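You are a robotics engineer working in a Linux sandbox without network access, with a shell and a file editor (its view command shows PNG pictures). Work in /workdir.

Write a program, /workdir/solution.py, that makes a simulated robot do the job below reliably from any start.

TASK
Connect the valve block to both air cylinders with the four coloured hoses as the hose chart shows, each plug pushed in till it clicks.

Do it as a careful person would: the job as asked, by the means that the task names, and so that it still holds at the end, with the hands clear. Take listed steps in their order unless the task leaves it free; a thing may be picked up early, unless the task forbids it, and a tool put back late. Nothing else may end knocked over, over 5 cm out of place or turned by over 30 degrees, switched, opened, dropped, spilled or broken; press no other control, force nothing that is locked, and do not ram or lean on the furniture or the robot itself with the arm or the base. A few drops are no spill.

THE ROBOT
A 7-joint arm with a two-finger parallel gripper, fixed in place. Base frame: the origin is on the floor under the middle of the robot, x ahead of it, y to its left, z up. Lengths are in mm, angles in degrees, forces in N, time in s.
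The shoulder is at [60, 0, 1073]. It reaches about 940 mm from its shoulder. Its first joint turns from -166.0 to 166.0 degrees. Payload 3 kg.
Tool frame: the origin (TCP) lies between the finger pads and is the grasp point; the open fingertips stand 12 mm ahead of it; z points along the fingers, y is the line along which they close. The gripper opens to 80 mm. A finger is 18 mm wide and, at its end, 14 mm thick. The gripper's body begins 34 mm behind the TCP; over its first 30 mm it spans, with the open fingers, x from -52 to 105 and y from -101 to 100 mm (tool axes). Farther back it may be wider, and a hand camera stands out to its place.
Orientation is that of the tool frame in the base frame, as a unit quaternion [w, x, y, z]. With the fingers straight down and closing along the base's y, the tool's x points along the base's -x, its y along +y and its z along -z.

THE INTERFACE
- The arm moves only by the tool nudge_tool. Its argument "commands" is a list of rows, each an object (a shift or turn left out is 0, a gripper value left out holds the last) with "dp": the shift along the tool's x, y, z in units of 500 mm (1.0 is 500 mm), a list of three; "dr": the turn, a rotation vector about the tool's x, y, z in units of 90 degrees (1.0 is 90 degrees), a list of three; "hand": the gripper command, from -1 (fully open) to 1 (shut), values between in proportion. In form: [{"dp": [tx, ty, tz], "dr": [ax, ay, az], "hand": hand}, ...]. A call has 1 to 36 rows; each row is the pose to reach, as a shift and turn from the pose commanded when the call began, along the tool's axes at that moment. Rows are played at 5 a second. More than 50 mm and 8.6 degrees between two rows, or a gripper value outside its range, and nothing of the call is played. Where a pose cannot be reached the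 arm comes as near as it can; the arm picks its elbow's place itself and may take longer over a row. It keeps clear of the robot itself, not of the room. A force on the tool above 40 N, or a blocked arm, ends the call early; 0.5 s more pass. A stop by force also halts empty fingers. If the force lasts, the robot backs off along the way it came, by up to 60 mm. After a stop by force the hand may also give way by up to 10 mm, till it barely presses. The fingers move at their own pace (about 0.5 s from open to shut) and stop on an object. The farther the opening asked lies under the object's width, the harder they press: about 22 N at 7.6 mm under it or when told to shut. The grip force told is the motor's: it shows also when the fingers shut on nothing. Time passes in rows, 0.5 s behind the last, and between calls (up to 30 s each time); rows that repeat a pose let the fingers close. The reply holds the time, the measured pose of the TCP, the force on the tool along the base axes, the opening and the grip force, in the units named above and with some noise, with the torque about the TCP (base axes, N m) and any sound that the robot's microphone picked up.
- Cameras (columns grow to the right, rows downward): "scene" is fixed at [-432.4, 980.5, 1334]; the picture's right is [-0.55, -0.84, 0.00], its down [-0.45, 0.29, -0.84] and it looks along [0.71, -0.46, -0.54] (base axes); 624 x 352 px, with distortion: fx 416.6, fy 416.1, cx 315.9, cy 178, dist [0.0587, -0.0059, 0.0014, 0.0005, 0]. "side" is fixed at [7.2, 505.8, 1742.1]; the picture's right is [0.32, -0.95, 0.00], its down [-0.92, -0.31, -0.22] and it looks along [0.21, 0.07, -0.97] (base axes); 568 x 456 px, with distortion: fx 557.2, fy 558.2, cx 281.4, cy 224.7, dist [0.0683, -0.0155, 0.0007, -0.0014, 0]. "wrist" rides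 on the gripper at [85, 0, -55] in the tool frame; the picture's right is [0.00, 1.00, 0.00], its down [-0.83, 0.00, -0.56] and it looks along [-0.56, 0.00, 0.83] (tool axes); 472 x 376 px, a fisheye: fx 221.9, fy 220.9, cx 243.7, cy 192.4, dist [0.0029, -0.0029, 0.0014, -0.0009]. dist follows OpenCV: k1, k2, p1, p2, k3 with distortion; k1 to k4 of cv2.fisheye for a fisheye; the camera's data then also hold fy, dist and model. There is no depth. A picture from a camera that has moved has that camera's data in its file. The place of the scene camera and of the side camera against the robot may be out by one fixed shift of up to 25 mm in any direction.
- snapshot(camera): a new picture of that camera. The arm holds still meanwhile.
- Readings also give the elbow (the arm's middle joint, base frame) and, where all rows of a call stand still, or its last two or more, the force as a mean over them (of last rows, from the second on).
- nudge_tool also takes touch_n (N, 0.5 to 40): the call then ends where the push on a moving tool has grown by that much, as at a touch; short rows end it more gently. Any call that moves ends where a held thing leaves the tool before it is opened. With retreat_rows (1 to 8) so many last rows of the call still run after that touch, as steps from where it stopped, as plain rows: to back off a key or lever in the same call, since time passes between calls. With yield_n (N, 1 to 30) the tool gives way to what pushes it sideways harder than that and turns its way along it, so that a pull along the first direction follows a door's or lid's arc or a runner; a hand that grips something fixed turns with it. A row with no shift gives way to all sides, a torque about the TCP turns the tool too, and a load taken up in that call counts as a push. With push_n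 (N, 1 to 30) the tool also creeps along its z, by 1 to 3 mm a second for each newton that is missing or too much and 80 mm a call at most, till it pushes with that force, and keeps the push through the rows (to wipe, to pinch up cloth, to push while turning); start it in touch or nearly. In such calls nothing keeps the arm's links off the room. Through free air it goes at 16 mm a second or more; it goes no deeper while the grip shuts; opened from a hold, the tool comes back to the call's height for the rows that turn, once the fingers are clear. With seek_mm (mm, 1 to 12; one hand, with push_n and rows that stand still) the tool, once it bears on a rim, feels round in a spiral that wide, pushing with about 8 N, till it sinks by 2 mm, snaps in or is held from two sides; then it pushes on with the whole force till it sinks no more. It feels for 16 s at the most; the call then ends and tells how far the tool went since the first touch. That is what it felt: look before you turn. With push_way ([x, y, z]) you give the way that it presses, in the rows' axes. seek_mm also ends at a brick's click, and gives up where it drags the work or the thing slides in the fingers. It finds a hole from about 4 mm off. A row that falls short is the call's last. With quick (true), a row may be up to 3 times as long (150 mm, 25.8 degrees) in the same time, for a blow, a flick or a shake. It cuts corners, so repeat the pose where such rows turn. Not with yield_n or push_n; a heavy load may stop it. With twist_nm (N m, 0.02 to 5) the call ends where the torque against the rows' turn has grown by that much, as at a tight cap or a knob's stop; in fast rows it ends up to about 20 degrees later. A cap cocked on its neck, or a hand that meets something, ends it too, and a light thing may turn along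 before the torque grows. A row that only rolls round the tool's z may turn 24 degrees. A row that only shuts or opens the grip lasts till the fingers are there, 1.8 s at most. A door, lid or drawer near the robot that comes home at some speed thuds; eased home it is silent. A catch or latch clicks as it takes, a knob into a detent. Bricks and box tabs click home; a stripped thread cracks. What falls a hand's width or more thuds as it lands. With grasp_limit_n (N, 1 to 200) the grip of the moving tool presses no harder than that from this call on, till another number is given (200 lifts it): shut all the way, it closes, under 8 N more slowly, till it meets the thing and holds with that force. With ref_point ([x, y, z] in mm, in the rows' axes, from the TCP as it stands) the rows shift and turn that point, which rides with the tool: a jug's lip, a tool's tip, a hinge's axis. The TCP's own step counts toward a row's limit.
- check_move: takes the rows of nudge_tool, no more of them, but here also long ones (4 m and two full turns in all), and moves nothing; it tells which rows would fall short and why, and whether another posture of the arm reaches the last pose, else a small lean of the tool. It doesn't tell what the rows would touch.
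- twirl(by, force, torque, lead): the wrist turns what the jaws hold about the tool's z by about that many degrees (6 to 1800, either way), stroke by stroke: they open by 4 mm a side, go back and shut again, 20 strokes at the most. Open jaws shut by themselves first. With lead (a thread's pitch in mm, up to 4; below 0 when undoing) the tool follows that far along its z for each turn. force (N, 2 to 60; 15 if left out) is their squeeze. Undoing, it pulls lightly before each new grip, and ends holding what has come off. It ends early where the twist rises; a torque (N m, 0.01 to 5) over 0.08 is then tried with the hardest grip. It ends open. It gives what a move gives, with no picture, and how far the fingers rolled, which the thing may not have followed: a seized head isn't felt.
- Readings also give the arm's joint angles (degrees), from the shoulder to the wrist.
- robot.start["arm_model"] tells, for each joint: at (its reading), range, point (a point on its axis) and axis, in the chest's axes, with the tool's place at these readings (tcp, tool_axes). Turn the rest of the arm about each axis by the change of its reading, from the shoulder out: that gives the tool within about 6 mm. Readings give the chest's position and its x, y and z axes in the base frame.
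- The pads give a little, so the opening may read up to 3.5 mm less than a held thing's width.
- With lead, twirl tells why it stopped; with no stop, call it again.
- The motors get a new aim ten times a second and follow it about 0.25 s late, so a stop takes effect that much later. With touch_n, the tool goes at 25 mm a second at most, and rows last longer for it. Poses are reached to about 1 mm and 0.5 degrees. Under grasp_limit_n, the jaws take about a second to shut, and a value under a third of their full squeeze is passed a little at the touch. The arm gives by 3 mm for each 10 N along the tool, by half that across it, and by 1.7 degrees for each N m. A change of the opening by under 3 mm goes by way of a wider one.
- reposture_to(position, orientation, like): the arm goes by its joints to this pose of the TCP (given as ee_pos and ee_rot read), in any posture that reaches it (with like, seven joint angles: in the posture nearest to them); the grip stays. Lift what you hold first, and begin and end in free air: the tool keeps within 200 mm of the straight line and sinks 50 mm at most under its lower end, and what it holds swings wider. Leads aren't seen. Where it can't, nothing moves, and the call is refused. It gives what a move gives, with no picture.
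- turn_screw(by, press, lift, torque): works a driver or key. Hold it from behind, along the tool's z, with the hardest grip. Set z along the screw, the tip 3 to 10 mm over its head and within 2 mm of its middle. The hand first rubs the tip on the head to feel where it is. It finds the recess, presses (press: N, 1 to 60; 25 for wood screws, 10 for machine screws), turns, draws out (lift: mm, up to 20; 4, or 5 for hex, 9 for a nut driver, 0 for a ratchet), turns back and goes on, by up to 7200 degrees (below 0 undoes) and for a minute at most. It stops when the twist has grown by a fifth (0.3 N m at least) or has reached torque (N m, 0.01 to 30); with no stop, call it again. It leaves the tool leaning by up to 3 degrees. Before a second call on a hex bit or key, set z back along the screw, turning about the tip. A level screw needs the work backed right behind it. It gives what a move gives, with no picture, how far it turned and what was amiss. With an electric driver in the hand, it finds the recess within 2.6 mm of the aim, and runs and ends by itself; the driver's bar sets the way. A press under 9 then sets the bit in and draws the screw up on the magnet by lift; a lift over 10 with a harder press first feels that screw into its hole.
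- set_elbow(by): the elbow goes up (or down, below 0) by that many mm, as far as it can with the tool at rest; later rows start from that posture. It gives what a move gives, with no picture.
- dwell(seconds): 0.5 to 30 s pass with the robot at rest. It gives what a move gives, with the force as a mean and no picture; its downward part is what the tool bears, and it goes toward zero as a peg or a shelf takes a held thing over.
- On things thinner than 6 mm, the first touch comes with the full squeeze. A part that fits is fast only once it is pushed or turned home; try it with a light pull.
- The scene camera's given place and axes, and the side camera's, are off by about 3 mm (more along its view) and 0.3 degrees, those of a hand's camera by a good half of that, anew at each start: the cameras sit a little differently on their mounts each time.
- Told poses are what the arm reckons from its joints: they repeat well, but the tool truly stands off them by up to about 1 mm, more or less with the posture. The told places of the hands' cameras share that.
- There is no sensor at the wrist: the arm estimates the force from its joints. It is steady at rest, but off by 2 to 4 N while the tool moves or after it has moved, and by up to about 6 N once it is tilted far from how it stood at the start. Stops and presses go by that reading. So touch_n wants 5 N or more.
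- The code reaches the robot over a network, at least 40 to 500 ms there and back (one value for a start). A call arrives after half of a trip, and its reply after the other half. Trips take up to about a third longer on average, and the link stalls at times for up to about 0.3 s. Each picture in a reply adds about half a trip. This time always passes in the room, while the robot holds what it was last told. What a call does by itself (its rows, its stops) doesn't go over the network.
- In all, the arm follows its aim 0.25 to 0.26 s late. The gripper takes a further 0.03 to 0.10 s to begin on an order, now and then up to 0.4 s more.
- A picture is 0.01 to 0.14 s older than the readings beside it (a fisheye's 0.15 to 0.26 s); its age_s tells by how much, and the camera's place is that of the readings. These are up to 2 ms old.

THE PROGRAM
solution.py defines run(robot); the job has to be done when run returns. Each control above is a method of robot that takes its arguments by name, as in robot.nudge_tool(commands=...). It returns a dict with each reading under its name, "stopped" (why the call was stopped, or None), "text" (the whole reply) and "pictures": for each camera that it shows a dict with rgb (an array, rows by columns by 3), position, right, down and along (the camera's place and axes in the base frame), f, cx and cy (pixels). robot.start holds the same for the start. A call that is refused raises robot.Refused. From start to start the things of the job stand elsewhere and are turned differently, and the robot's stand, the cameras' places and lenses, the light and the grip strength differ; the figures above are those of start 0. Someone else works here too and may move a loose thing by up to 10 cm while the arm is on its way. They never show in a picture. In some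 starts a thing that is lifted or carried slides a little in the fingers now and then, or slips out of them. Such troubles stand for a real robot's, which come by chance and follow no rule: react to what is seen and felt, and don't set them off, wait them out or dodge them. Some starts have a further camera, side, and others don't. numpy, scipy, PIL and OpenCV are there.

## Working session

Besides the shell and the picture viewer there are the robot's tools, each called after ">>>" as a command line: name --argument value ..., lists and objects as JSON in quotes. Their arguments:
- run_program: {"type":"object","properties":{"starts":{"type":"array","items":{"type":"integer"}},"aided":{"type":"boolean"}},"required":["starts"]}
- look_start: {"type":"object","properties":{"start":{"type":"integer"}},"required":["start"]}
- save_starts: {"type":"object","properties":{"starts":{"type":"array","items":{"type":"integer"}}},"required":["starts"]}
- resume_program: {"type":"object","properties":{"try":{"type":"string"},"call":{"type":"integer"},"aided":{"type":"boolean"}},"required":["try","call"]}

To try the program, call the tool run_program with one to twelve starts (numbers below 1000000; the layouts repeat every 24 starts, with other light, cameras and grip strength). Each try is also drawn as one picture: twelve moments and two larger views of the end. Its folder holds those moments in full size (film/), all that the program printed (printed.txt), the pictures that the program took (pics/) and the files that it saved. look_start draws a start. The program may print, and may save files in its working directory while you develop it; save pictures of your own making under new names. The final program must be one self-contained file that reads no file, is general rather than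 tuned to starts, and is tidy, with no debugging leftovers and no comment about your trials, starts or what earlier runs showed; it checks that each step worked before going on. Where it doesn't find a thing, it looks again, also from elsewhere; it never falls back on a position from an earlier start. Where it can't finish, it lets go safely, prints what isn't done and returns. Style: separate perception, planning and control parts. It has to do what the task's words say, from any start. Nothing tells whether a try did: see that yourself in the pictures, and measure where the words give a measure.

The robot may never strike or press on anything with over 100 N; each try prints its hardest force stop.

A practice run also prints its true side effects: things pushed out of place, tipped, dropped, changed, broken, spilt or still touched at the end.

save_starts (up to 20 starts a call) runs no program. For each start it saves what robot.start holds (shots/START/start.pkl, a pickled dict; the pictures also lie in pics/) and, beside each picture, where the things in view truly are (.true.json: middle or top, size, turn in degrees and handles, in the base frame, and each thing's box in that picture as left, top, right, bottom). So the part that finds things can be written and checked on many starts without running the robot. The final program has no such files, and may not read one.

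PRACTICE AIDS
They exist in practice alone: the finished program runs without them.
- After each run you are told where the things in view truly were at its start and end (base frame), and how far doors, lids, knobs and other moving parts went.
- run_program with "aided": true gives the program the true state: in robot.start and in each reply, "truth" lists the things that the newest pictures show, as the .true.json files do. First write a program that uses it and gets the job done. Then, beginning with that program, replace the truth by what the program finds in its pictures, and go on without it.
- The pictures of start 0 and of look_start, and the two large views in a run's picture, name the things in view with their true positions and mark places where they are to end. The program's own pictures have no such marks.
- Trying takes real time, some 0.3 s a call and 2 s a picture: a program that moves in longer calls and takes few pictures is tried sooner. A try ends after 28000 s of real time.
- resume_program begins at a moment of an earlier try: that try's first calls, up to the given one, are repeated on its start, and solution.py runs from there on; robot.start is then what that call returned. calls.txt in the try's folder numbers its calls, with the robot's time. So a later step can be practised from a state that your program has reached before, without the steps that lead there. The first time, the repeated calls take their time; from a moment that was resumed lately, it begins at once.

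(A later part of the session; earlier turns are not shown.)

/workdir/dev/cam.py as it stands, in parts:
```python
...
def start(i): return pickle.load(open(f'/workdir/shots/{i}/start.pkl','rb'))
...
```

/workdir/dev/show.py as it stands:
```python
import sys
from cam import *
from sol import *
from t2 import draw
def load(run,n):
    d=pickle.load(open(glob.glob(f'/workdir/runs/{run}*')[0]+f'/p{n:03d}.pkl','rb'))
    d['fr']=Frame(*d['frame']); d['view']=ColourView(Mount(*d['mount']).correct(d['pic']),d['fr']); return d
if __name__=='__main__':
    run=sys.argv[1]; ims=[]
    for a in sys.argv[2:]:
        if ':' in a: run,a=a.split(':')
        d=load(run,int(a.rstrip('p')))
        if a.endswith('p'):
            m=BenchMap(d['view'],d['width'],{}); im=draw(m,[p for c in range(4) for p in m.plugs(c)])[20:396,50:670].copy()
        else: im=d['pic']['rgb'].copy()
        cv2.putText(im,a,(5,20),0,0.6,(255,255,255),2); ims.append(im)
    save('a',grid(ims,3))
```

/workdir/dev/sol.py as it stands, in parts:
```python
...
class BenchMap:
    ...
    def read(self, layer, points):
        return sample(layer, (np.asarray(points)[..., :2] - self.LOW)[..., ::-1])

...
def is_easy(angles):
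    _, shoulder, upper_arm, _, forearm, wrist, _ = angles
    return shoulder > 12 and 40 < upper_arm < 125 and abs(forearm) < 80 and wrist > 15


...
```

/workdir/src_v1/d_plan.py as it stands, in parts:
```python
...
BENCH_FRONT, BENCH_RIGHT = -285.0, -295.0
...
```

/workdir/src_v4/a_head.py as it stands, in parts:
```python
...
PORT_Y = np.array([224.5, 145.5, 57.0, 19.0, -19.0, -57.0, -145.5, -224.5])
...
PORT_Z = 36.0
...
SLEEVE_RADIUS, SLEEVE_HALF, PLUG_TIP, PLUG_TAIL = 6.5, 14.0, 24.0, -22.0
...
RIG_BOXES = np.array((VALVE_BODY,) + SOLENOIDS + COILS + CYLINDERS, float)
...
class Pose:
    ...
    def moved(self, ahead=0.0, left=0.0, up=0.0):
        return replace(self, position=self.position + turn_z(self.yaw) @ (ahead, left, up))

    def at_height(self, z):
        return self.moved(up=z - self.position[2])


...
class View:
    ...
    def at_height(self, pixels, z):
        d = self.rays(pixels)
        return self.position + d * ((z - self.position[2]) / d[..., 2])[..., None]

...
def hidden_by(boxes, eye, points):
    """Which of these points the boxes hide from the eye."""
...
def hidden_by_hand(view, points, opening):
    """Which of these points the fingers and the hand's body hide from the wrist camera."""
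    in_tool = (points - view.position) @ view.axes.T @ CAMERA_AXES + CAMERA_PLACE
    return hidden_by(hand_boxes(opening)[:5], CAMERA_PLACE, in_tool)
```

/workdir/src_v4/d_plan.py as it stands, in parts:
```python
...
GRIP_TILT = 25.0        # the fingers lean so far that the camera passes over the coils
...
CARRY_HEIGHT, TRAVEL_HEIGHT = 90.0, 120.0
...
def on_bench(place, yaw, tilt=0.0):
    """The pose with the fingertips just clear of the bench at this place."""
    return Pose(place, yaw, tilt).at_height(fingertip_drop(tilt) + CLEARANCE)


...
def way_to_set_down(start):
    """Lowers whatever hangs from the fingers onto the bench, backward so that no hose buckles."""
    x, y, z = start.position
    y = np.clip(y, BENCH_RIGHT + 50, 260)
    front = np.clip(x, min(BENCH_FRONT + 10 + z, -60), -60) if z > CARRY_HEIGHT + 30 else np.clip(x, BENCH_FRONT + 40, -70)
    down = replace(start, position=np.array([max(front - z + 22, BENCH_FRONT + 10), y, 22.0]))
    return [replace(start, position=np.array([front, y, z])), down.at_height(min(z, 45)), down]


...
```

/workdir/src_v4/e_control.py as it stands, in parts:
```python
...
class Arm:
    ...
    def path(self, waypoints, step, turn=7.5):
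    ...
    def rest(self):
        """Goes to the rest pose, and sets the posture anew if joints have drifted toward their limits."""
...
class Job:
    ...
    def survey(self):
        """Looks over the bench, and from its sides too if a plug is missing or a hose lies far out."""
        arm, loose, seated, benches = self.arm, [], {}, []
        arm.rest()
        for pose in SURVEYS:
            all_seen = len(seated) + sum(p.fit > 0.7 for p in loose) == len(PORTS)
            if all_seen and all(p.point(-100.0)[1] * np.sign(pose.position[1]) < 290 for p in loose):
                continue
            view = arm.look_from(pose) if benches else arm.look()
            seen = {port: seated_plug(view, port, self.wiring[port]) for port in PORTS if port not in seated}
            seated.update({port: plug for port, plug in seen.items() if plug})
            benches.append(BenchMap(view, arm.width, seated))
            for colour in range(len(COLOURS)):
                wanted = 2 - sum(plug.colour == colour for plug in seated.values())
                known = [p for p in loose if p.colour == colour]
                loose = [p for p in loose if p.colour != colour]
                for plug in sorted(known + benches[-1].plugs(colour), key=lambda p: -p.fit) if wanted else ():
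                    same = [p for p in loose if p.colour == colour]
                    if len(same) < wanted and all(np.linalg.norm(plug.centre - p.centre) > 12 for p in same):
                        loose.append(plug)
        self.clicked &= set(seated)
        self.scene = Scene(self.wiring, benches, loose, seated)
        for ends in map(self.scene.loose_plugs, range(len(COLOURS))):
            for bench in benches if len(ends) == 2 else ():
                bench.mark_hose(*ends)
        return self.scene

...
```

```bash
cd /workdir; python3 - <<'P'
p='src/e_control.py'; s=open(p).read()
s=s.replace('''        self.clicked &= set(seated)
''','''        if not is_easy(arm.reading["joint angles"]):
            arm.rest()
        self.clicked &= set(seated)
''')
open(p,'w').write(s)
P
dev/build.sh; python3 - <<'P'
import ast,re
s=open('/workdir/dev/sol.py').read(); t=ast.parse(s)
names=set()
for n in ast.walk(t):
    if isinstance(n,(ast.FunctionDef,ast.ClassDef)): names.add(n.name)
    elif isinstance(n,ast.Name) and isinstance(n.ctx,ast.Store): names.add(n.id)
    elif isinstance(n,ast.alias): names.add(n.asname or n.name)
    elif isinstance(n,ast.arg): names.add(n.arg)
    elif isinstance(n,ast.Attribute) and isinstance(n.ctx,ast.Store): names.add(n.attr)
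print([n for n in names if len(re.findall(r'\b'+n+r'\b',s))<2])
print([(i+1,len(l)) for i,l in enumerate(s.split('\n')) if len(l)>120])
P
grep -lE "thud" runs/0[23]*/log.txt; grep -hE "slipped|slid in" runs/0[23]*/log.txt | cut -c1-140 | head -20
```

```text
[]
[(543, 123), (899, 121), (906, 123), (1435, 123)]
runs/022_start34/log.txt
runs/027_start140/log.txt
runs/028_start68/log.txt
runs/029_start111/log.txt
connect([yellow[-38.7, -114.1]/-23/f0.98 P[-42.0, -112.8, 15.1]/-23/25 3]) !! the plug slid in the fingers
connect([yellow[-228.9, -125.0]/-67/f0.99 P[-230.3, -121.7, 15.1]/-67/25 0]) !! the plug slid in the fingers
connect([blue[-82.5, -11.8]/-13/f0.98 P[-85.9, -11.0, 16.1]/-13/25 1]) !! the plug slid in the fingers
```

```bash
cd /workdir; grep -n -B14 -A3 -m1 "push_in.*False" runs/027_start139/log.txt | cut -c1-190; grep -n -A8 "push_in.*False" runs/027_start139/log.txt | grep -E "nudge 18|nudge 17|aim|pic" | cut -c1-190; sed -n '543p;899p;906p;1435p' dev/sol.py
```

```text
182-  #149 t260 nudge 4 P[-69.7, -71.9, 46.3]/-20/25 F[-1, 0, 2] w22.2 q[26, 42, 39, 120, -91, 36, -71]  
183-  #150 t261 nudge 3 P[-69.8, -72.7, 32.1]/-20/25 F[-1, 0, 0] w22.2 q[27, 44, 38, 118, -92, 36, -70]  
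184-  #151 t263 nudge 8 P[-70.2, -71.7, 16.3]/-20/25 F[-1, -1, 0] w22.2 q[28, 46, 37, 117, -94, 36, -68]  
185-  #152 t265 nudge 3 P[-70.2, -71.3, 16.3]/-20/25 F[-2, -1, 1] w12.1 q[28, 46, 37, 117, -95, 35, -68]  
186-take([P[-69.8, -72.2, 16.1]/-20/25 22.00 13.00]) -> 0.19
187-  #153 pic 30
188-look_in_hand([1 9.79]) -> [_ green[-69.2, -71.7]/-20/f0.95 -51.61]
189-  #154 t268 nudge 10 P[-68.8, -56.8, 45.2]/0/25 F[-1, 0, 2] w12.1 q[24, 44, 39, 119, -96, 27, -86]  
190-  #155 pic 31
191-look_in_hand([1 9.79]) -> [_ green[-68.1, -56.9]/0/f0.92 -51.57]
192-aim([_ green[-68.1, -56.9]/0/f0.92 5]) -> P[-24.7, -56.8, 45.8]/0/25
193-  #156 t270 nudge 5 P[-31.5, -57.3, 46.0]/0/25 F[-2, 0, 0] w12.1 q[25, 47, 39, 113, -92, 28, -93]  
194-  #157 t273 nudge 17 P[-21.2, -56.5, 46.4]/0/25 F[2, -1, 1] w12.1 q[24, 49, 40, 111, -92, 30, -94]  stopped in row 13: the force on the tool changed by as much 
195-  #158 t276 nudge 17 P[-19.1, -56.7, 46.0]/0/25 F[1, 3, -1] w12.1 q[24, 49, 40, 110, -91, 29, -96]  stopped in row 12: the force on the tool changed by as much 
196:push_in([P[-24.7, -56.8, 45.8]/0/25]) -> False
197-  #159 t278 nudge 6 P[-69.8, -57.9, 45.7]/-0/25 F[-1, 0, 0] w12.1 q[23, 44, 40, 119, -96, 28, -86]  
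198-  #160 pic 32
199-look_in_hand([1 9.79]) -> [_ green[-69.6, -57.9]/-0/f0.92 -52.37]
198-  #160 pic 32
200-aim([_ green[-69.6, -57.9]/-0/f0.92 5]) -> P[-24.2, -56.9, 45.8]/0/25
202-  #162 t283 nudge 17 P[-21.9, -56.5, 47.2]/-0/25 F[-2, 0, -2] w12.1 q[25, 48, 39, 111, -90, 29, -95]  stopped in row 12: the force on the tool changed by as much 
203-  #163 t286 nudge 17 P[-20.5, -56.5, 46.7]/0/25 F[-3, -1, -4] w12.1 q[25, 48, 39, 111, -90, 29, -95]  stopped in row 12: the force on the tool changed by as much 
206-  #165 pic 33
208-aim([_ green[-68.0, -57.2]/0/f0.93 5]) -> P[-24.7, -56.6, 45.8]/0/25
210-  #167 t292 nudge 18 P[-28.0, -56.4, 42.8]/-0/25 F[-4, -1, 2] w12.1 q[25, 48, 38, 112, -91, 28, -93]  stopped in row 10: the force on the tool changed by as much 
        hidden = hidden_by(np.vstack([RIG_BOXES, fittings]), view.position, coarse) | hidden_by_hand(view, coarse, opening)
    return [start.moved(up=15), start.at_height(CARRY_HEIGHT), run_up.at_height(CARRY_HEIGHT), run_up.moved(up=35), down]
    front = np.clip(x, min(BENCH_FRONT + 10 + z, -60), -60) if z > CARRY_HEIGHT + 30 else np.clip(x, BENCH_FRONT + 40, -70)
        grip = on_bench(np.array([plug.centre[0] - 3.5, PORT_Y[port], 0]), 0.0, GRIP_TILT).moved(up=PORT_Z - SLEEVE_RADIUS)
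```

```bash
cd /workdir; python3 - <<'P'
def rep(p,a,b):
    s=open(p).read(); assert s.count(a)==1,(p,a); open(p,'w').write(s.replace(a,b))
rep('src/c_plugs.py','''        hidden = hidden_by(np.vstack([RIG_BOXES, fittings]), view.position, coarse) | hidden_by_hand(view, coarse, opening)
''','''        hidden = hidden_by(np.vstack([RIG_BOXES, fittings]), view.position, coarse)
        hidden |= hidden_by_hand(view, coarse, opening)
''')
rep('src/d_plan.py','''    return [start.moved(up=15), start.at_height(CARRY_HEIGHT), run_up.at_height(CARRY_HEIGHT), run_up.moved(up=35), down]
''','''    return [start.moved(up=15), start.at_height(CARRY_HEIGHT), run_up.at_height(CARRY_HEIGHT),
            run_up.moved(up=35), down]
''')
rep('src/d_plan.py','''    y = np.clip(y, BENCH_RIGHT + 50, 260)
    front = np.clip(x, min(BENCH_FRONT + 10 + z, -60), -60) if z > CARRY_HEIGHT + 30 else np.clip(x, BENCH_FRONT + 40, -70)
''','''    y = np.clip(y, BENCH_RIGHT + 50, 260)
    x_range = (min(BENCH_FRONT + 10 + z, -60), -60) if z > CARRY_HEIGHT + 30 else (BENCH_FRONT + 40, -70)
    front = np.clip(x, *x_range)
''')
rep('src/e_control.py','''        grip = on_bench(np.array([plug.centre[0] - 3.5, PORT_Y[port], 0]), 0.0, GRIP_TILT).moved(up=PORT_Z - SLEEVE_RADIUS)
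''','''        under = np.array([plug.centre[0] - 3.5, PORT_Y[port], 0])
        grip = on_bench(under, 0.0, GRIP_TILT).moved(up=PORT_Z - SLEEVE_RADIUS)
''')
P
dev/build.sh; cd /tmp && python3 -c "import sys; sys.path.insert(0,'/workdir/dev'); import sol"
```

```text
(no output)
```

>>> run_program --starts '[240,241,242,243,244,245,246,247,248,249,250,251]'

```text
start 240: the program ran to its end; ended at 519 s after 293 calls; force stops 0; side effects: none; picture: runs/037_start240/film.png
truly, at the start (base frame, mm): red air hose middle [-13.0, 614.0, 743.0]; red plug middle [-8.0, 738.0, 746.0], turned -22.0 degrees; red plug middle [70.0, 706.0, 746.0], turned -22.0 degrees; green air hose middle [110.0, 623.0, 743.0]; green plug middle [190.0, 716.0, 746.0], turned -60.0 degrees; green plug middle [232.0, 643.0, 746.0], turned -59.0 degrees; blue air hose middle [90.0, 520.0, 744.0]; blue plug middle [135.0, 643.0, 746.0], turned -37.0 degrees; blue plug middle [207.0, 560.0, 746.0], turned -50.0 degrees; yellow air hose middle [246.0, 464.0, 743.0]; yellow plug middle [325.0, 559.0, 746.0], turned -60.0 degrees; yellow plug middle [367.0, 487.0, 746.0], turned -60.0 degrees
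truly, at the end (base frame, mm): red air hose middle [277.0, 501.0, 758.0]; red plug middle [279.0, 648.0, 776.0], turned -45.0 degrees; red plug middle [425.0, 503.0, 776.0], turned -45.0 degrees; green air hose middle [257.0, 509.0, 759.0]; green plug middle [306.0, 622.0, 776.0], turned -45.0 degrees; green plug middle [368.0, 559.0, 776.0], turned -45.0 degrees; blue air hose middle [112.0, 654.0, 762.0]; blue plug middle [225.0, 702.0, 776.0], turned 135.0 degrees; blue plug middle [163.0, 764.0, 776.0], turned 135.0 degrees; yellow air hose middle [105.0, 673.0, 758.0]; yellow plug middle [107.0, 821.0, 776.0], turned -45.0 degrees; yellow plug middle [252.0, 675.0, 776.0], turned -45.0 degrees; hose chart middle [351.0, 880.0, 873.0], turned -47.0 degrees
All four hoses are connected.

start 241: the program ran to its end; ended at 573 s after 421 calls; force stops 0; side effects: none; picture: runs/037_start241/film.png
truly, at the start (base frame, mm): red air hose middle [2.0, 557.0, 743.0]; red plug middle [23.0, 678.0, 746.0], turned -30.0 degrees; red plug middle [96.0, 637.0, 746.0], turned -30.0 degrees; green air hose middle [100.0, 467.0, 744.0]; green plug middle [196.0, 543.0, 746.0], turned -70.0 degrees; green plug middle [224.0, 465.0, 746.0], turned -72.0 degrees; blue air hose middle [158.0, 513.0, 743.0]; blue plug middle [205.0, 625.0, 746.0], turned -48.0 degrees; blue plug middle [269.0, 570.0, 746.0], turned -42.0 degrees; yellow air hose middle [219.0, 291.0, 743.0]; yellow plug middle [291.0, 392.0, 746.0], turned -55.0 degrees; yellow plug middle [338.0, 323.0, 746.0], turned -55.0 degrees
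truly, at the end (base frame, mm): red air hose middle [275.0, 437.0, 767.0]; red plug middle [279.0, 578.0, 776.0], turned -44.0 degrees; red plug middle [424.0, 432.0, 776.0], turned -47.0 degrees; green air hose middle [247.0, 450.0, 761.0]; green plug middle [306.0, 551.0, 776.0], turned -45.0 degrees; green plug middle [368.0, 489.0, 776.0], turned -45.0 degrees; blue air hose middle [111.0, 584.0, 758.0]; blue plug middle [163.0, 694.0, 776.0], turned -45.0 degrees; blue plug middle [225.0, 632.0, 776.0], turned -46.0 degrees; yellow air hose middle [101.0, 608.0, 766.0]; yellow plug middle [252.0, 604.0, 775.0], turned 134.0 degrees; yellow plug middle [107.0, 750.0, 776.0], turned 134.0 degrees; hose chart middle [364.0, 806.0, 873.0], turned -36.0 degrees
Trying again: a move ended early (out of reach).
All four hoses are connected.

start 242: the program ran to its end; ended at 451 s after 290 calls; force stops 0; side effects: none; picture: runs/037_start242/film.png
truly, at the start (base frame, mm): red air hose middle [47.0, 556.0, 743.0]; red plug middle [76.0, 676.0, 746.0], turned -34.0 degrees; red plug middle [146.0, 630.0, 746.0], turned -35.0 degrees; green air hose middle [89.0, 601.0, 744.0]; green plug middle [157.0, 719.0, 746.0], turned -43.0 degrees; green plug middle [197.0, 632.0, 746.0], turned -48.0 degrees; blue air hose middle [178.0, 527.0, 743.0]; blue plug middle [265.0, 614.0, 746.0], turned -65.0 degrees; blue plug middle [301.0, 538.0, 746.0], turned -65.0 degrees; yellow air hose middle [305.0, 369.0, 743.0]; yellow plug middle [345.0, 486.0, 746.0], turned -39.0 degrees; yellow plug middle [410.0, 433.0, 746.0], turned -39.0 degrees; teal work shirt middle [572.0, 181.0, 749.0], its own corners (two of the hem, then the upper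 outer ends) [[507.0, 388.0, 742.0], [498.0, 376.0, 752.0], [682.0, 345.0, 745.0], [703.0, 348.0, 749.0]], the middle of its top edge [361.0, 186.0, 761.0], 31% lying open
truly, at the end (base frame, mm): red air hose middle [277.0, 501.0, 758.0]; red plug middle [279.0, 648.0, 776.0], turned -45.0 degrees; red plug middle [425.0, 503.0, 776.0], turned -45.0 degrees; green air hose middle [254.0, 513.0, 759.0]; green plug middle [306.0, 622.0, 776.0], turned -45.0 degrees; green plug middle [368.0, 560.0, 776.0], turned -46.0 degrees; blue air hose middle [117.0, 649.0, 759.0]; blue plug middle [163.0, 765.0, 776.0], turned -46.0 degrees; blue plug middle [225.0, 702.0, 776.0], turned -45.0 degrees; yellow air hose middle [104.0, 674.0, 758.0]; yellow plug middle [106.0, 821.0, 776.0], turned -45.0 degrees; yellow plug middle [252.0, 675.0, 776.0], turned -45.0 degrees; hose chart middle [368.0, 893.0, 873.0], turned -52.0 degrees
All four hoses are connected.

start 243: the program ran to its end; ended at 462 s after 294 calls; force stops 0; side effects: none; picture: runs/037_start243/film.png
truly, at the start (base frame, mm): red air hose middle [386.0, 426.0, 743.0]; red plug middle [464.0, 522.0, 746.0], turned -59.0 degrees; red plug middle [508.0, 449.0, 746.0], turned -59.0 degrees; green air hose middle [470.0, 461.0, 744.0]; green plug middle [584.0, 453.0, 746.0], turned -118.0 degrees; green plug middle [545.0, 379.0, 746.0], turned -118.0 degrees; blue air hose middle [393.0, 245.0, 743.0]; blue plug middle [476.0, 336.0, 746.0], turned -62.0 degrees; blue plug middle [515.0, 262.0, 746.0], turned -62.0 degrees; yellow air hose middle [401.0, 22.0, 743.0]; yellow plug middle [484.0, 113.0, 746.0], turned -62.0 degrees; yellow plug middle [523.0,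 39.0, 746.0], turned -62.0 degrees
truly, at the end (base frame, mm): red air hose middle [500.0, 160.0, 758.0]; red plug middle [606.0, 261.0, 776.0], turned -90.0 degrees; red plug middle [606.0, 55.0, 776.0], turned -90.0 degrees; green air hose middle [500.0, 178.0, 763.0]; green plug middle [606.0, 223.0, 776.0], turned -91.0 degrees; green plug middle [606.0, 135.0, 776.0], turned -90.0 degrees; blue air hose middle [491.0, 379.0, 759.0]; blue plug middle [606.0, 425.0, 776.0], turned -90.0 degrees; blue plug middle [606.0, 337.0, 776.0], turned -90.0 degrees; yellow air hose middle [500.0, 402.0, 760.0]; yellow plug middle [606.0, 299.0, 776.0], turned 89.0 degrees; yellow plug middle [606.0, 505.0, 776.0], turned 90.0 degrees; hose chart middle [843.0, 329.0, 873.0], turned -98.0 degrees
All four hoses are connected.

start 244: the program ran to its end; ended at 544 s after 298 calls; force stops 1, the hardest at 40 N; side effects: none; picture: runs/037_start244/film.png
truly, at the start (base frame, mm): red air hose middle [130.0, 579.0, 742.0]; red plug middle [201.0, 683.0, 746.0], turned -52.0 degrees; red plug middle [250.0, 609.0, 746.0], turned -54.0 degrees; green air hose middle [233.0, 570.0, 744.0]; green plug middle [292.0, 677.0, 746.0], turned -49.0 degrees; green plug middle [348.0, 616.0, 746.0], turned -49.0 degrees; blue air hose middle [338.0, 535.0, 743.0]; blue plug middle [424.0, 624.0, 746.0], turned -64.0 degrees; blue plug middle [460.0, 548.0, 746.0], turned -64.0 degrees; yellow air hose middle [301.0, 464.0, 744.0]; yellow plug middle [393.0, 549.0, 746.0], turned -64.0 degrees; yellow plug middle [423.0, 471.0, 746.0], turned -67.0 degrees; teal work shirt middle [714.0, 181.0, 749.0], its own corners (two of the hem, then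 the upper outer ends) [[649.0, 388.0, 742.0], [640.0, 376.0, 752.0], [824.0, 345.0, 745.0], [845.0, 348.0, 749.0]], the middle of its top edge [503.0, 186.0, 761.0], 31% lying open
truly, at the end (base frame, mm): red air hose middle [418.0, 501.0, 757.0]; red plug middle [421.0, 648.0, 776.0], turned -45.0 degrees; red plug middle [566.0, 503.0, 776.0], turned -45.0 degrees; green air hose middle [396.0, 512.0, 758.0]; green plug middle [448.0, 622.0, 776.0], turned -45.0 degrees; green plug middle [510.0, 559.0, 776.0], turned -45.0 degrees; blue air hose middle [256.0, 651.0, 761.0]; blue plug middle [367.0, 702.0, 776.0], turned 135.0 degrees; blue plug middle [305.0, 764.0, 776.0], turned 134.0 degrees; yellow air hose middle [245.0, 674.0, 757.0]; yellow plug middle [248.0, 821.0, 776.0], turned -45.0 degrees; yellow plug middle [394.0, 675.0, 776.0], turned -45.0 degrees
Trying again: the fingers shut to 0.0 mm instead of 4.
All four hoses are connected.

start 245: the program ran to its end; ended at 592 s after 301 calls; force stops 0; side effects: none; picture: runs/037_start245/film.png
truly, at the start (base frame, mm): red air hose middle [76.0, 487.0, 742.0]; red plug middle [55.0, 609.0, 746.0], turned -10.0 degrees; red plug middle [137.0, 594.0, 746.0], turned -10.0 degrees; green air hose middle [246.0, 423.0, 744.0]; green plug middle [279.0, 540.0, 746.0], turned -34.0 degrees; green plug middle [346.0, 497.0, 746.0], turned -39.0 degrees; blue air hose middle [268.0, 413.0, 743.0]; blue plug middle [331.0, 532.0, 746.0], turned -41.0 degrees; blue plug middle [373.0, 453.0, 746.0], turned -44.0 degrees; yellow air hose middle [323.0, 251.0, 743.0]; yellow plug middle [322.0, 374.0, 746.0], turned -20.0 degrees; yellow plug middle [401.0, 346.0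, 746.0], turned -20.0 degrees; worn collet middle [-71.0, 750.0, 759.0], turned -45.0 degrees
truly, at the end (base frame, mm): red air hose middle [348.0, 430.0, 757.0]; red plug middle [350.0, 578.0, 776.0], turned -45.0 degrees; red plug middle [495.0, 432.0, 776.0], turned -45.0 degrees; green air hose middle [325.0, 441.0, 758.0]; green plug middle [377.0, 551.0, 776.0], turned -45.0 degrees; green plug middle [439.0, 489.0, 776.0], turned -45.0 degrees; blue air hose middle [185.0, 581.0, 758.0]; blue plug middle [234.0, 694.0, 776.0], turned -45.0 degrees; blue plug middle [296.0, 632.0, 776.0], turned -45.0 degrees; yellow air hose middle [174.0, 604.0, 757.0]; yellow plug middle [177.0, 750.0, 776.0], turned -45.0 degrees; yellow plug middle [323.0, 605.0, 776.0], turned -45.0 degrees; hose chart middle [480.0, 791.0, 873.0], turned -58.0 degrees
All four hoses are connected.

start 246: the program ran to its end; ended at 420 s after 251 calls; force stops 0; side effects: none; picture: runs/037_start246/film.png
truly, at the start (base frame, mm): red air hose middle [-2.0, 643.0, 743.0]; red plug middle [88.0, 728.0, 746.0], turned -67.0 degrees; red plug middle [121.0, 651.0, 746.0], turned -67.0 degrees; green air hose middle [147.0, 574.0, 743.0]; green plug middle [223.0, 671.0, 746.0], turned -57.0 degrees; green plug middle [268.0, 601.0, 746.0], turned -57.0 degrees; blue air hose middle [222.0, 426.0, 743.0]; blue plug middle [284.0, 533.0, 746.0], turned -50.0 degrees; blue plug middle [338.0, 469.0, 746.0], turned -50.0 degrees; yellow air hose middle [329.0, 331.0, 743.0]; yellow plug middle [394.0, 436.0, 746.0], turned -52.0 degrees; yellow plug middle [446.0, 370.0, 746.0], turned -52.0 degrees; worn collet middle [-106.0, 785.0, 759.0],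 turned -45.0 degrees
truly, at the end (base frame, mm): red air hose middle [313.0, 465.0, 758.0]; red plug middle [315.0, 613.0, 776.0], turned -45.0 degrees; red plug middle [460.0, 467.0, 776.0], turned -45.0 degrees; green air hose middle [290.0, 476.0, 759.0]; green plug middle [341.0, 586.0, 776.0], turned -45.0 degrees; green plug middle [404.0, 524.0, 776.0], turned -45.0 degrees; blue air hose middle [150.0, 615.0, 759.0]; blue plug middle [199.0, 729.0, 776.0], turned -46.0 degrees; blue plug middle [261.0, 667.0, 776.0], turned -45.0 degrees; yellow air hose middle [140.0, 638.0, 758.0]; yellow plug middle [142.0, 786.0, 776.0], turned -45.0 degrees; yellow plug middle [288.0, 640.0, 776.0], turned -45.0 degrees
All four hoses are connected.

start 247: the program ran to its end; ended at 470 s after 252 calls; force stops 0; side effects: none; picture: runs/037_start247/film.png
truly, at the start (base frame, mm): red air hose middle [200.0, 549.0, 744.0]; red plug middle [257.0, 642.0, 746.0], turned -56.0 degrees; red plug middle [313.0, 613.0, 746.0], turned -47.0 degrees; green air hose middle [264.0, 573.0, 744.0]; green plug middle [333.0, 679.0, 746.0], turned -50.0 degrees; green plug middle [380.0, 609.0, 746.0], turned -54.0 degrees; blue air hose middle [318.0, 487.0, 743.0]; blue plug middle [422.0, 550.0, 746.0], turned -76.0 degrees; blue plug middle [443.0, 469.0, 746.0], turned -79.0 degrees; yellow air hose middle [465.0, 391.0, 743.0]; yellow plug middle [520.0, 502.0, 746.0], turned -46.0 degrees; yellow plug middle [578.0, 441.0, 746.0], turned -46.0 degrees
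truly, at the end (base frame, mm): red air hose middle [454.0, 466.0, 758.0]; red plug middle [456.0, 613.0, 776.0], turned -45.0 degrees; red plug middle [602.0, 467.0, 776.0], turned -45.0 degrees; green air hose middle [432.0, 475.0, 759.0]; green plug middle [483.0, 586.0, 776.0], turned -46.0 degrees; green plug middle [545.0, 524.0, 776.0], turned -45.0 degrees; blue air hose middle [291.0, 616.0, 758.0]; blue plug middle [340.0, 729.0, 776.0], turned -45.0 degrees; blue plug middle [402.0, 667.0, 776.0], turned -45.0 degrees; yellow air hose middle [281.0, 639.0, 757.0]; yellow plug middle [284.0, 786.0, 776.0], turned -45.0 degrees; yellow plug middle [429.0, 640.0, 776.0], turned -45.0 degrees
All four hoses are connected.

start 248: the program ran to its end; ended at 685 s after 390 calls; force stops 0; side effects: none; picture: runs/037_start248/film.png
truly, at the start (base frame, mm): red air hose middle [22.0, 620.0, 743.0]; red plug middle [94.0, 721.0, 746.0], turned -55.0 degrees; red plug middle [141.0, 651.0, 746.0], turned -55.0 degrees; green air hose middle [211.0, 407.0, 744.0]; green plug middle [261.0, 520.0, 746.0], turned -44.0 degrees; green plug middle [321.0, 462.0, 746.0], turned -44.0 degrees; blue air hose middle [287.0, 426.0, 743.0]; blue plug middle [343.0, 536.0, 746.0], turned -47.0 degrees; blue plug middle [400.0, 474.0, 746.0], turned -47.0 degrees; yellow air hose middle [355.0, 265.0, 743.0]; yellow plug middle [384.0, 385.0, 746.0], turned -33.0 degrees; yellow plug middle [454.0, 339.0, 746.0], turned -33.0 degrees
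truly, at the end (base frame, mm): red air hose middle [346.0, 431.0, 762.0]; red plug middle [350.0, 578.0, 776.0], turned -45.0 degrees; red plug middle [496.0, 432.0, 776.0], turned -45.0 degrees; green air hose middle [330.0, 437.0, 758.0]; green plug middle [377.0, 551.0, 776.0], turned -45.0 degrees; green plug middle [439.0, 489.0, 776.0], turned -45.0 degrees; blue air hose middle [186.0, 580.0, 759.0]; blue plug middle [234.0, 694.0, 776.0], turned -45.0 degrees; blue plug middle [296.0, 631.0, 776.0], turned -45.0 degrees; yellow air hose middle [176.0, 602.0, 758.0]; yellow plug middle [177.0, 750.0, 776.0], turned -46.0 degrees; yellow plug middle [323.0, 605.0, 776.0], turned -45.0 degrees; hose chart middle [531.0, 675.0, 873.0], turned -46.0 degrees
All four hoses are connected.

start 249: the program ran to its end; ended at 446 s after 269 calls; force stops 0; side effects: none; picture: runs/037_start249/film.png
truly, at the start (base frame, mm): red air hose middle [91.0, 625.0, 743.0]; red plug middle [148.0, 734.0, 746.0], turned -47.0 degrees; red plug middle [204.0, 673.0, 746.0], turned -47.0 degrees; green air hose middle [279.0, 575.0, 743.0]; green plug middle [284.0, 699.0, 746.0], turned -22.0 degrees; green plug middle [362.0, 667.0, 746.0], turned -22.0 degrees; blue air hose middle [343.0, 433.0, 743.0]; blue plug middle [337.0, 557.0, 746.0], turned -17.0 degrees; blue plug middle [418.0, 532.0, 746.0], turned -17.0 degrees; yellow air hose middle [455.0, 351.0, 743.0]; yellow plug middle [472.0, 473.0, 746.0], turned -28.0 degrees; yellow plug middle [546.0, 434.0, 746.0], turned -28.0 degrees
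truly, at the end (base frame, mm): red air hose middle [418.0, 501.0, 757.0]; red plug middle [420.0, 649.0, 776.0], turned -45.0 degrees; red plug middle [566.0, 503.0, 776.0], turned -45.0 degrees; green air hose middle [395.0, 513.0, 758.0]; green plug middle [447.0, 622.0, 776.0], turned -45.0 degrees; green plug middle [509.0, 560.0, 776.0], turned -46.0 degrees; blue air hose middle [256.0, 651.0, 758.0]; blue plug middle [304.0, 764.0, 776.0], turned -45.0 degrees; blue plug middle [367.0, 702.0, 775.0], turned -45.0 degrees; yellow air hose middle [245.0, 674.0, 758.0]; yellow plug middle [248.0, 821.0, 776.0], turned -45.0 degrees; yellow plug middle [393.0, 675.0, 776.0], turned -46.0 degrees; hose chart middle [607.0, 756.0, 873.0], turned -51.0 degrees
Trying again: the plug slid in the fingers.
All four hoses are connected.

start 250: the program ran to its end; ended at 653 s after 402 calls; force stops 0; side effects: none; picture: runs/037_start250/film.png
truly, at the start (base frame, mm): red air hose middle [111.0, 565.0, 741.0]; red plug middle [167.0, 676.0, 747.0], turned -47.0 degrees; red plug middle [227.0, 610.0, 746.0], turned -49.0 degrees; green air hose middle [195.0, 656.0, 743.0]; green plug middle [268.0, 755.0, 746.0], turned -56.0 degrees; green plug middle [315.0, 686.0, 746.0], turned -57.0 degrees; blue air hose middle [343.0, 487.0, 743.0]; blue plug middle [399.0, 597.0, 746.0], turned -47.0 degrees; blue plug middle [456.0, 536.0, 746.0], turned -47.0 degrees; yellow air hose middle [472.0, 342.0, 743.0]; yellow plug middle [498.0, 463.0, 746.0], turned -32.0 degrees; yellow plug middle [570.0, 418.0, 746.0], turned -32.0 degrees
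truly, at the end (base frame, mm): red air hose middle [417.0, 502.0, 761.0]; red plug middle [421.0, 648.0, 776.0], turned -45.0 degrees; red plug middle [566.0, 503.0, 776.0], turned -45.0 degrees; green air hose middle [398.0, 510.0, 757.0]; green plug middle [447.0, 622.0, 776.0], turned -45.0 degrees; green plug middle [510.0, 559.0, 776.0], turned -45.0 degrees; blue air hose middle [254.0, 654.0, 757.0]; blue plug middle [305.0, 764.0, 776.0], turned -45.0 degrees; blue plug middle [367.0, 702.0, 776.0], turned -45.0 degrees; yellow air hose middle [244.0, 674.0, 761.0]; yellow plug middle [248.0, 821.0, 776.0], turned -45.0 degrees; yellow plug middle [394.0, 675.0, 776.0], turned -46.0 degrees
All four hoses are connected.

start 251: the program ran to its end; ended at 450 s after 287 calls; force stops 0; side effects: none; picture: runs/037_start251/film.png
truly, at the start (base frame, mm): red air hose middle [430.0, 560.0, 743.0]; red plug middle [553.0, 550.0, 746.0], turned -115.0 degrees; red plug middle [518.0, 473.0, 746.0], turned -115.0 degrees; green air hose middle [409.0, 299.0, 743.0]; green plug middle [503.0, 382.0, 746.0], turned -66.0 degrees; green plug middle [530.0, 305.0, 747.0], turned -68.0 degrees; blue air hose middle [475.0, 297.0, 747.0]; blue plug middle [560.0, 259.0, 748.0], turned 78.0 degrees; blue plug middle [515.0, 178.0, 747.0], turned 8.0 degrees; yellow air hose middle [463.0, 162.0, 743.0]; yellow plug middle [582.0, 166.0, 746.0], turned -115.0 degrees; yellow plug middle [562.0, 82.0, 746.0], turned -110.0 degrees; teal work shirt middle [483.0, -276.0, 749.0], its own corners (two of the hem, then the upper outer ends) [[583.0, -84.0, 742.0], [568.0, -86.0, 752.0], [677.0, -239.0, 745.0], [693.0, -251.0, 749.0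]], the middle of its top edge [337.0, -124.0, 761.0], 31% lying open
truly, at the end (base frame, mm): red air hose middle [500.0, 158.0, 758.0]; red plug middle [606.0, 261.0, 776.0], turned -90.0 degrees; red plug middle [606.0, 55.0, 776.0], turned -90.0 degrees; green air hose middle [492.0, 183.0, 759.0]; green plug middle [606.0, 223.0, 776.0], turned -90.0 degrees; green plug middle [606.0, 135.0, 776.0], turned -90.0 degrees; blue air hose middle [491.0, 378.0, 759.0]; blue plug middle [606.0, 425.0, 776.0], turned -90.0 degrees; blue plug middle [606.0, 337.0, 777.0], turned -90.0 degrees; yellow air hose middle [500.0, 402.0, 759.0]; yellow plug middle [606.0, 505.0, 776.0], turned -90.0 degrees; yellow plug middle [606.0, 299.0, 776.0], turned -90.0 degrees
All four hoses are connected.
```

```bash
cd /workdir; dev/brief.sh 037_start241; dev/brief.sh 037_start244;  dev/brief.sh 037_start248; dev/brief.sh 037_start250; grep -n -B3 -A4 "stopped.*[0-9] N\|stopped in row.*force on the tool [a-bd-z]" runs/037_start244/log.txt | cut -c1-200 | head -30; grep -c . runs/037_start244/printed.txt; grep -n "40 N\|blocked" runs/037_start244/calls.txt | head
```

```text
== 037_start241
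rig [276.2, 601.0, 740.6] 45.15 mount [-1.0, -0.4, 0.9] [-0.02
 [repos] [repos] | p5 0in Rhold196@-297,139/-80c13 to-53,-245/-90 [repos] | p7 0in red[-90,-178]/1 h52.3 h52.4 IN | p12 1in red[-83,-225]/0 h51.6 h51.8 IN | p17 2in [unreach] [unreach] [unreach] [unreach] [unreach] [unreach] Yhold180@-328,-152/-125c24 !! a move ended early (out of reach) | p19 2in Ghold196@-289,63/-106c13 to-54,-109/-70 | p22 2in green[-85,-105]/7 h50.9 h51.7 IN | p27 3in green[-64,-164]/6 h52.4 h52.0 IN | p32 4in [unreach] [unreach] [unreach] [unreach] [unreach] [unreach] [unreach] [unreach] [unreach] [unreach] [unreach] [unreach] [unreach] [unreach] [unreach] [unreach] [unreach] [unreach] [unreach] [unreach] [unreach] [unreach] [unreach] [unreach] yellow[-144,-201]/1 Yhold28@-195,-203/1c13 to-105,-255/0 | p36 4in Bhold196@-222,27/-84c12 to-53,100/-90 | p38 4in blue[-80,132]/-5 h51.5 h51.3 IN | p42 5in blue[-71,61]/-6 h51.4 h52.1 IN | p46 6in [unreach] [unreach] [unreach] [unreach] [unreach] [unreach] [unreach] [unreach] [unreach] [unreach] [unreach] [unreach] [unreach] [unreach] [unreach] [unreach] [unreach] [unreach] [unreach] [unreach] [unreach] [unreach] [unreach] [unreach] yellow[-115,-254]/1 Yhold-22@-115,-254/1c2 to-145,-255/0 | p48 6in [unreach] [unreach] [unreach] [unreach] [unreach] [unreach] [unreach] [unreach] [unreach] [unreach] [unreach] [unreach] [unreach] [unreach] [unreach] [unreach] [unreach] [unreach] [unreach] [unreach] [unreach] [unreach] [unreach] [unreach] yellow[-131,-144]/27/f0.78 Yhold36@-186,-165/13c15 to-95,-95/0 | p51 6in [unreach] [unreach] [unreach] [unreach] [unreach] [unreach] Yhold212@-291,-200/-45c17 to-53,230/-90 | p54 6in Yhold196@-263,253/28c14 to-53,245/-90 | p56 6in yellow[-97,191]/21 h51.8 h51.4 IN | p60 7in yellow[-71,261]/43 h50.6 h51.2 IN [repos] |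 p64 8in inspect 0.5/0.93 1.9/0.98 1.9/0.98 0.0/0.94 -0.0/0.93 0.7/0.92 0.8/0.93 -0.8/0.94
== 037_start244
rig [417.4, 668.6, 739.7] 44.83 mount [0.7, 1.3, -1.6] [-0.06 
 [repos] | p5 0in Yhold196@-299,-37/-120c15 to-54,159/-110 | p7 0in yellow[-73,202]/-26 h50.9 h49.9 IN | p11 1in yellow[-91,134]/-8 h50.2 h50.1 IN | p15 2in up-7.8 Rhold196@-340,143/-97c18 to-53,-205/-90 | p17 2in red[-82,-188]/-16 h50.4 h49.8 IN | p21 3in red[-87,-240]/-37 h51.1 h49.9 IN | p25 4in Ghold196@-282,53/-79c12 to-69,-120/-110 | p27 4in !! the fingers shut to 0.0 mm instead of 4 Bhold184@-219,-6/-125c18 | p29 4in Bhold168@-208,5/30c25 to-54,125/-70 | p31 4in STOP:he force on the tool passed its limit at Ghold196@-279,-47/-113c14 to-54,-104/-70 | p33 4in green[-92,-80]/16 h49.0 h49.7 IN | p37 5in green[-67,-148]/12 h51.2 h51.8 IN | p41 6in Bhold196@-274,74/-99c13 to-54,104/-110 | p43 6in Bhold196@-259,175/-110c14 to-54,119/-110 | p45 6in blue[-102,86]/-17 h50.0 h51.1 IN | p49 7in blue[-63,147]/1 h50.1 h50.4 IN | p53 8in inspect -0.3/0.93 1.7/0.98 1.9/0.98 0.0/0.93 0.9/0.93 1.6/0.93 1.7/0.93 0.4/0.94
== 037_start248
rig [344.7, 600.7, 740.2] 44.91 mount [0.0, 2.4, -0.1] [ 0.09 
 [repos] | p5 0in Yhold196@-304,-264/-81c14 to-53,90/-90 [repos] | p9 0in Rhold168@-276,276/-133c25 to-53,-215/-90 [repos] | p11 0in Bhold180@-239,-63/-113c19 to-53,180/-90 [repos] | p15 0in up-6.8 Ghold192@-344,-102/-78c18 to-53,-55/-90 | p18 0in green[-84,-83]/8 h49.0 h49.6 IN | p23 1in green[-86,0]/21 h47.4 h48.3 IN [repos] | p29 2in Yhold192@-120,96/-34c12 to-53,95/-90 | p33 2in Rhold196@-276,-240/-53c11 to-53,-245/-90 | p36 2in red[-85,-189]/2 h48.5 h48.2 IN | p41 3in red[-82,-251]/-45 Rhold-22@-82,-251/-45c0 to-130,-225/0 [repos] | p44 3in red[-95,-224]/-40 h48.7 h49.2 IN | p49 4in Yhold196@-111,159/-34c11 to-53,95/-90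 [repos] | p52 4in yellow[-81,47]/-0 h48.0 h48.4 IN | p57 5in yellow[-81,135]/-3 h48.8 h49.6 IN | p62 6in Bhold196@-277,165/-66c11 to-54,109/-110 [repos] | p64 6in Bhold196@-260,184/-114c14 to-54,120/-70 | p66 6in blue[-72,94]/25 h49.0 h50.3 IN | p70 7in blue[-97,156]/14 h48.8 h48.6 IN | p74 8in inspect 1.0/0.93 2.9/0.98 2.8/0.98 1.5/0.93 0.8/0.92 1.6/0.92 1.9/0.92 0.9/0.93
== 037_start250
rig [414.9, 670.6, 739.8] 45.11 mount [-0.4, 0.1, 1.4] [ 0.05 
 [repos] | p7 0in Yhold196@-265,-293/-78c12 to-84,79/-110 | p9 0in up-6.7 Rhold196@-359,130/-81c19 to-53,-215/-90 | p11 0in Bhold196@-258,-74/-93c13 to-53,-20/-90 | p13 0in blue[-82,18]/-3 h50.9 h51.2 IN | p18 1in blue[-78,-36]/-31 h50.2 h49.3 IN | p23 2in Rhold196@-270,-204/-105c13 to-53,-120/-90 | p27 2in Yhold196@-299,155/-118c15 to-53,0/-90 | p31 2in Ghold196@-243,161/-97c13 to-53,-195/-90 | p35 2in green[-81,-152]/1 h50.5 h51.4 IN | p40 3in green[-82,-239]/-27 h51.8 h50.7 IN | p46 4in Yhold196@-272,-4/-88c13 to-53,140/-90 | p50 4in Rhold196@-272,-117/-99c13 to-53,-230/-90 | p52 4in red[-90,-212]/-16 h50.8 h50.5 IN | p56 5in red[-80,-257]/-49 h51.3 h50.6 IN | p60 6in Yhold196@-271,139/-91c13 to-53,140/-90 | p62 6in Yhold196@-272,137/-90c13 to-53,65/-90 | p64 6in Yhold196@-272,65/-93c13 to-53,155/-90 | p66 6in yellow[-85,180]/-11 h49.2 h49.7 IN | p70 7in yellow[-78,121]/2 Yhold12@-112,121/-1c21 to-105,10/0 | p73 7in yellow[-126,-9]/-49 h50.1 h49.7 IN | p77 8in inspect 1.3/0.94 2.9/0.98 2.9/0.98 1.4/0.94 0.8/0.92 0.6/0.93 0.9/0.93 0.7/0.94
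218-  #177 t333 nudge 3 P[-281.7, -48.2, 28.8]/-109/-0 F[-1, 1, 0] w13.3 q[25, 32, 34, 136, -48, 23, -15]  
219-  #178 t336 nudge 8 P[-281.0, -46.5, 13.5]/-110/0 F[0, 1, 0] w13.3 q[27, 34, 32, 135, -50, 23, -13]  
220-  #179 t337 nudge 1 P[-282.1, -47.1, 13.4]/-110/0 F[1, 1, 0] w13.3 q[27, 34, 32, 135, -50, 22, -13]  
221:  #180 t338 nudge 3 P[-281.9, -47.0, 12.6]/-109/0 F[1, 1, 0] w3.1 q[27, 34, 32, 135, -51, 22, -13]  stopped in row 1: the force on the tool passed its limit at 
222-take([P[-281.5, -47.1, 13.0]/-109/0 13.00 4.00]) -> 0.40
223-take_hold([H196@P[-279.7, -47.9, 13.0]/-113/0c14 1]) -> 0.40
224-carry to P[-54.9, -104.1, 238.0]/-70/0 P[-259.3, -178.4, 13.0]/-70/0
225-  #181 t346 nudge 36 P[-173.8, -147.6, 117.3]/-70/-0 F[2, 0, 1] w3.1 q[3, 32, 49, 124, -38, 41, -77]  
2
```

```bash
cd /workdir; grep -m3 check_move runs/037_start241/log.txt | cut -c1-330; awk '/pic 17$/,/pic 18$/' runs/037_start241/log.txt | grep -v check_move | cut -c1-160; cd dev; python3 show.py 037_start241 16 30 34 45 47 50 53 55
```

```text
  check_move: would fall short: row 4, 5, 6, 7 (row 4: the arm would meet the robot's body; short by 33.0 mm and 9.0 degrees; another posture of the arm reaches the last pose)
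  check_move: would fall short: row 4, 5, 6, 7 (row 4: the arm would meet the robot's body; short by 33.0 mm and 9.0 degrees; another posture of the arm reaches the last pose)
  check_move: would fall short: row 4, 5, 6, 7 (row 4: the arm would meet the robot's body; short by 33.0 mm and 9.0 degrees; another posture of the arm reaches the last pose)
  #82 pic 17
survey([]) -> seated 4:0/0.86 7:1/0.85 loose g-98,18/-24/0.94 g-133,-57/-22/0.76 b-33,68/-2/0.91 b-26,-14/3/0.90 y-145,-200/1/0.92 y-138,-157/-8/0.92
  #90 t152 nudge 16 P[-319.6, -131.6, 123.2]/-118/1 F[1, 1, -1] w12.9 q[-58, 27, 117, 171, -51, 32, 0]  
  #91 t152 nudge 2 P[-326.7, -148.3, 120.9]/-123/0 F[-1, 1, -1] w12.9 q[-64, 28, 118, 174, -52, 32, 3]  
take_hold([H180@P[-328.1, -152.5, 6.0]/-125/0c24 3]) !! a move ended early (out of reach)
lay_out([3]) !! a move ended early (out of reach)
  #92 t154 nudge 3 P[-326.4, -148.2, 121.0]/-123/0 F[-1, 1, -1] w23.9 q[-64, 28, 118, 174, -52, 32, 3]  
  #93 t158 nudge 16 P[-199.7, -7.4, 235.4]/-7/12 F[0, 0, 0] w23.9 q[-23, 34, 106, 144, -55, 53, -98]  
  #94 t159 nudge 2 P[-191.6, -0.4, 243.5]/-0/12 F[0, 1, -1] w23.9 q[-22, 35, 105, 142, -56, 52, -104]  
  #95 pic 18
```

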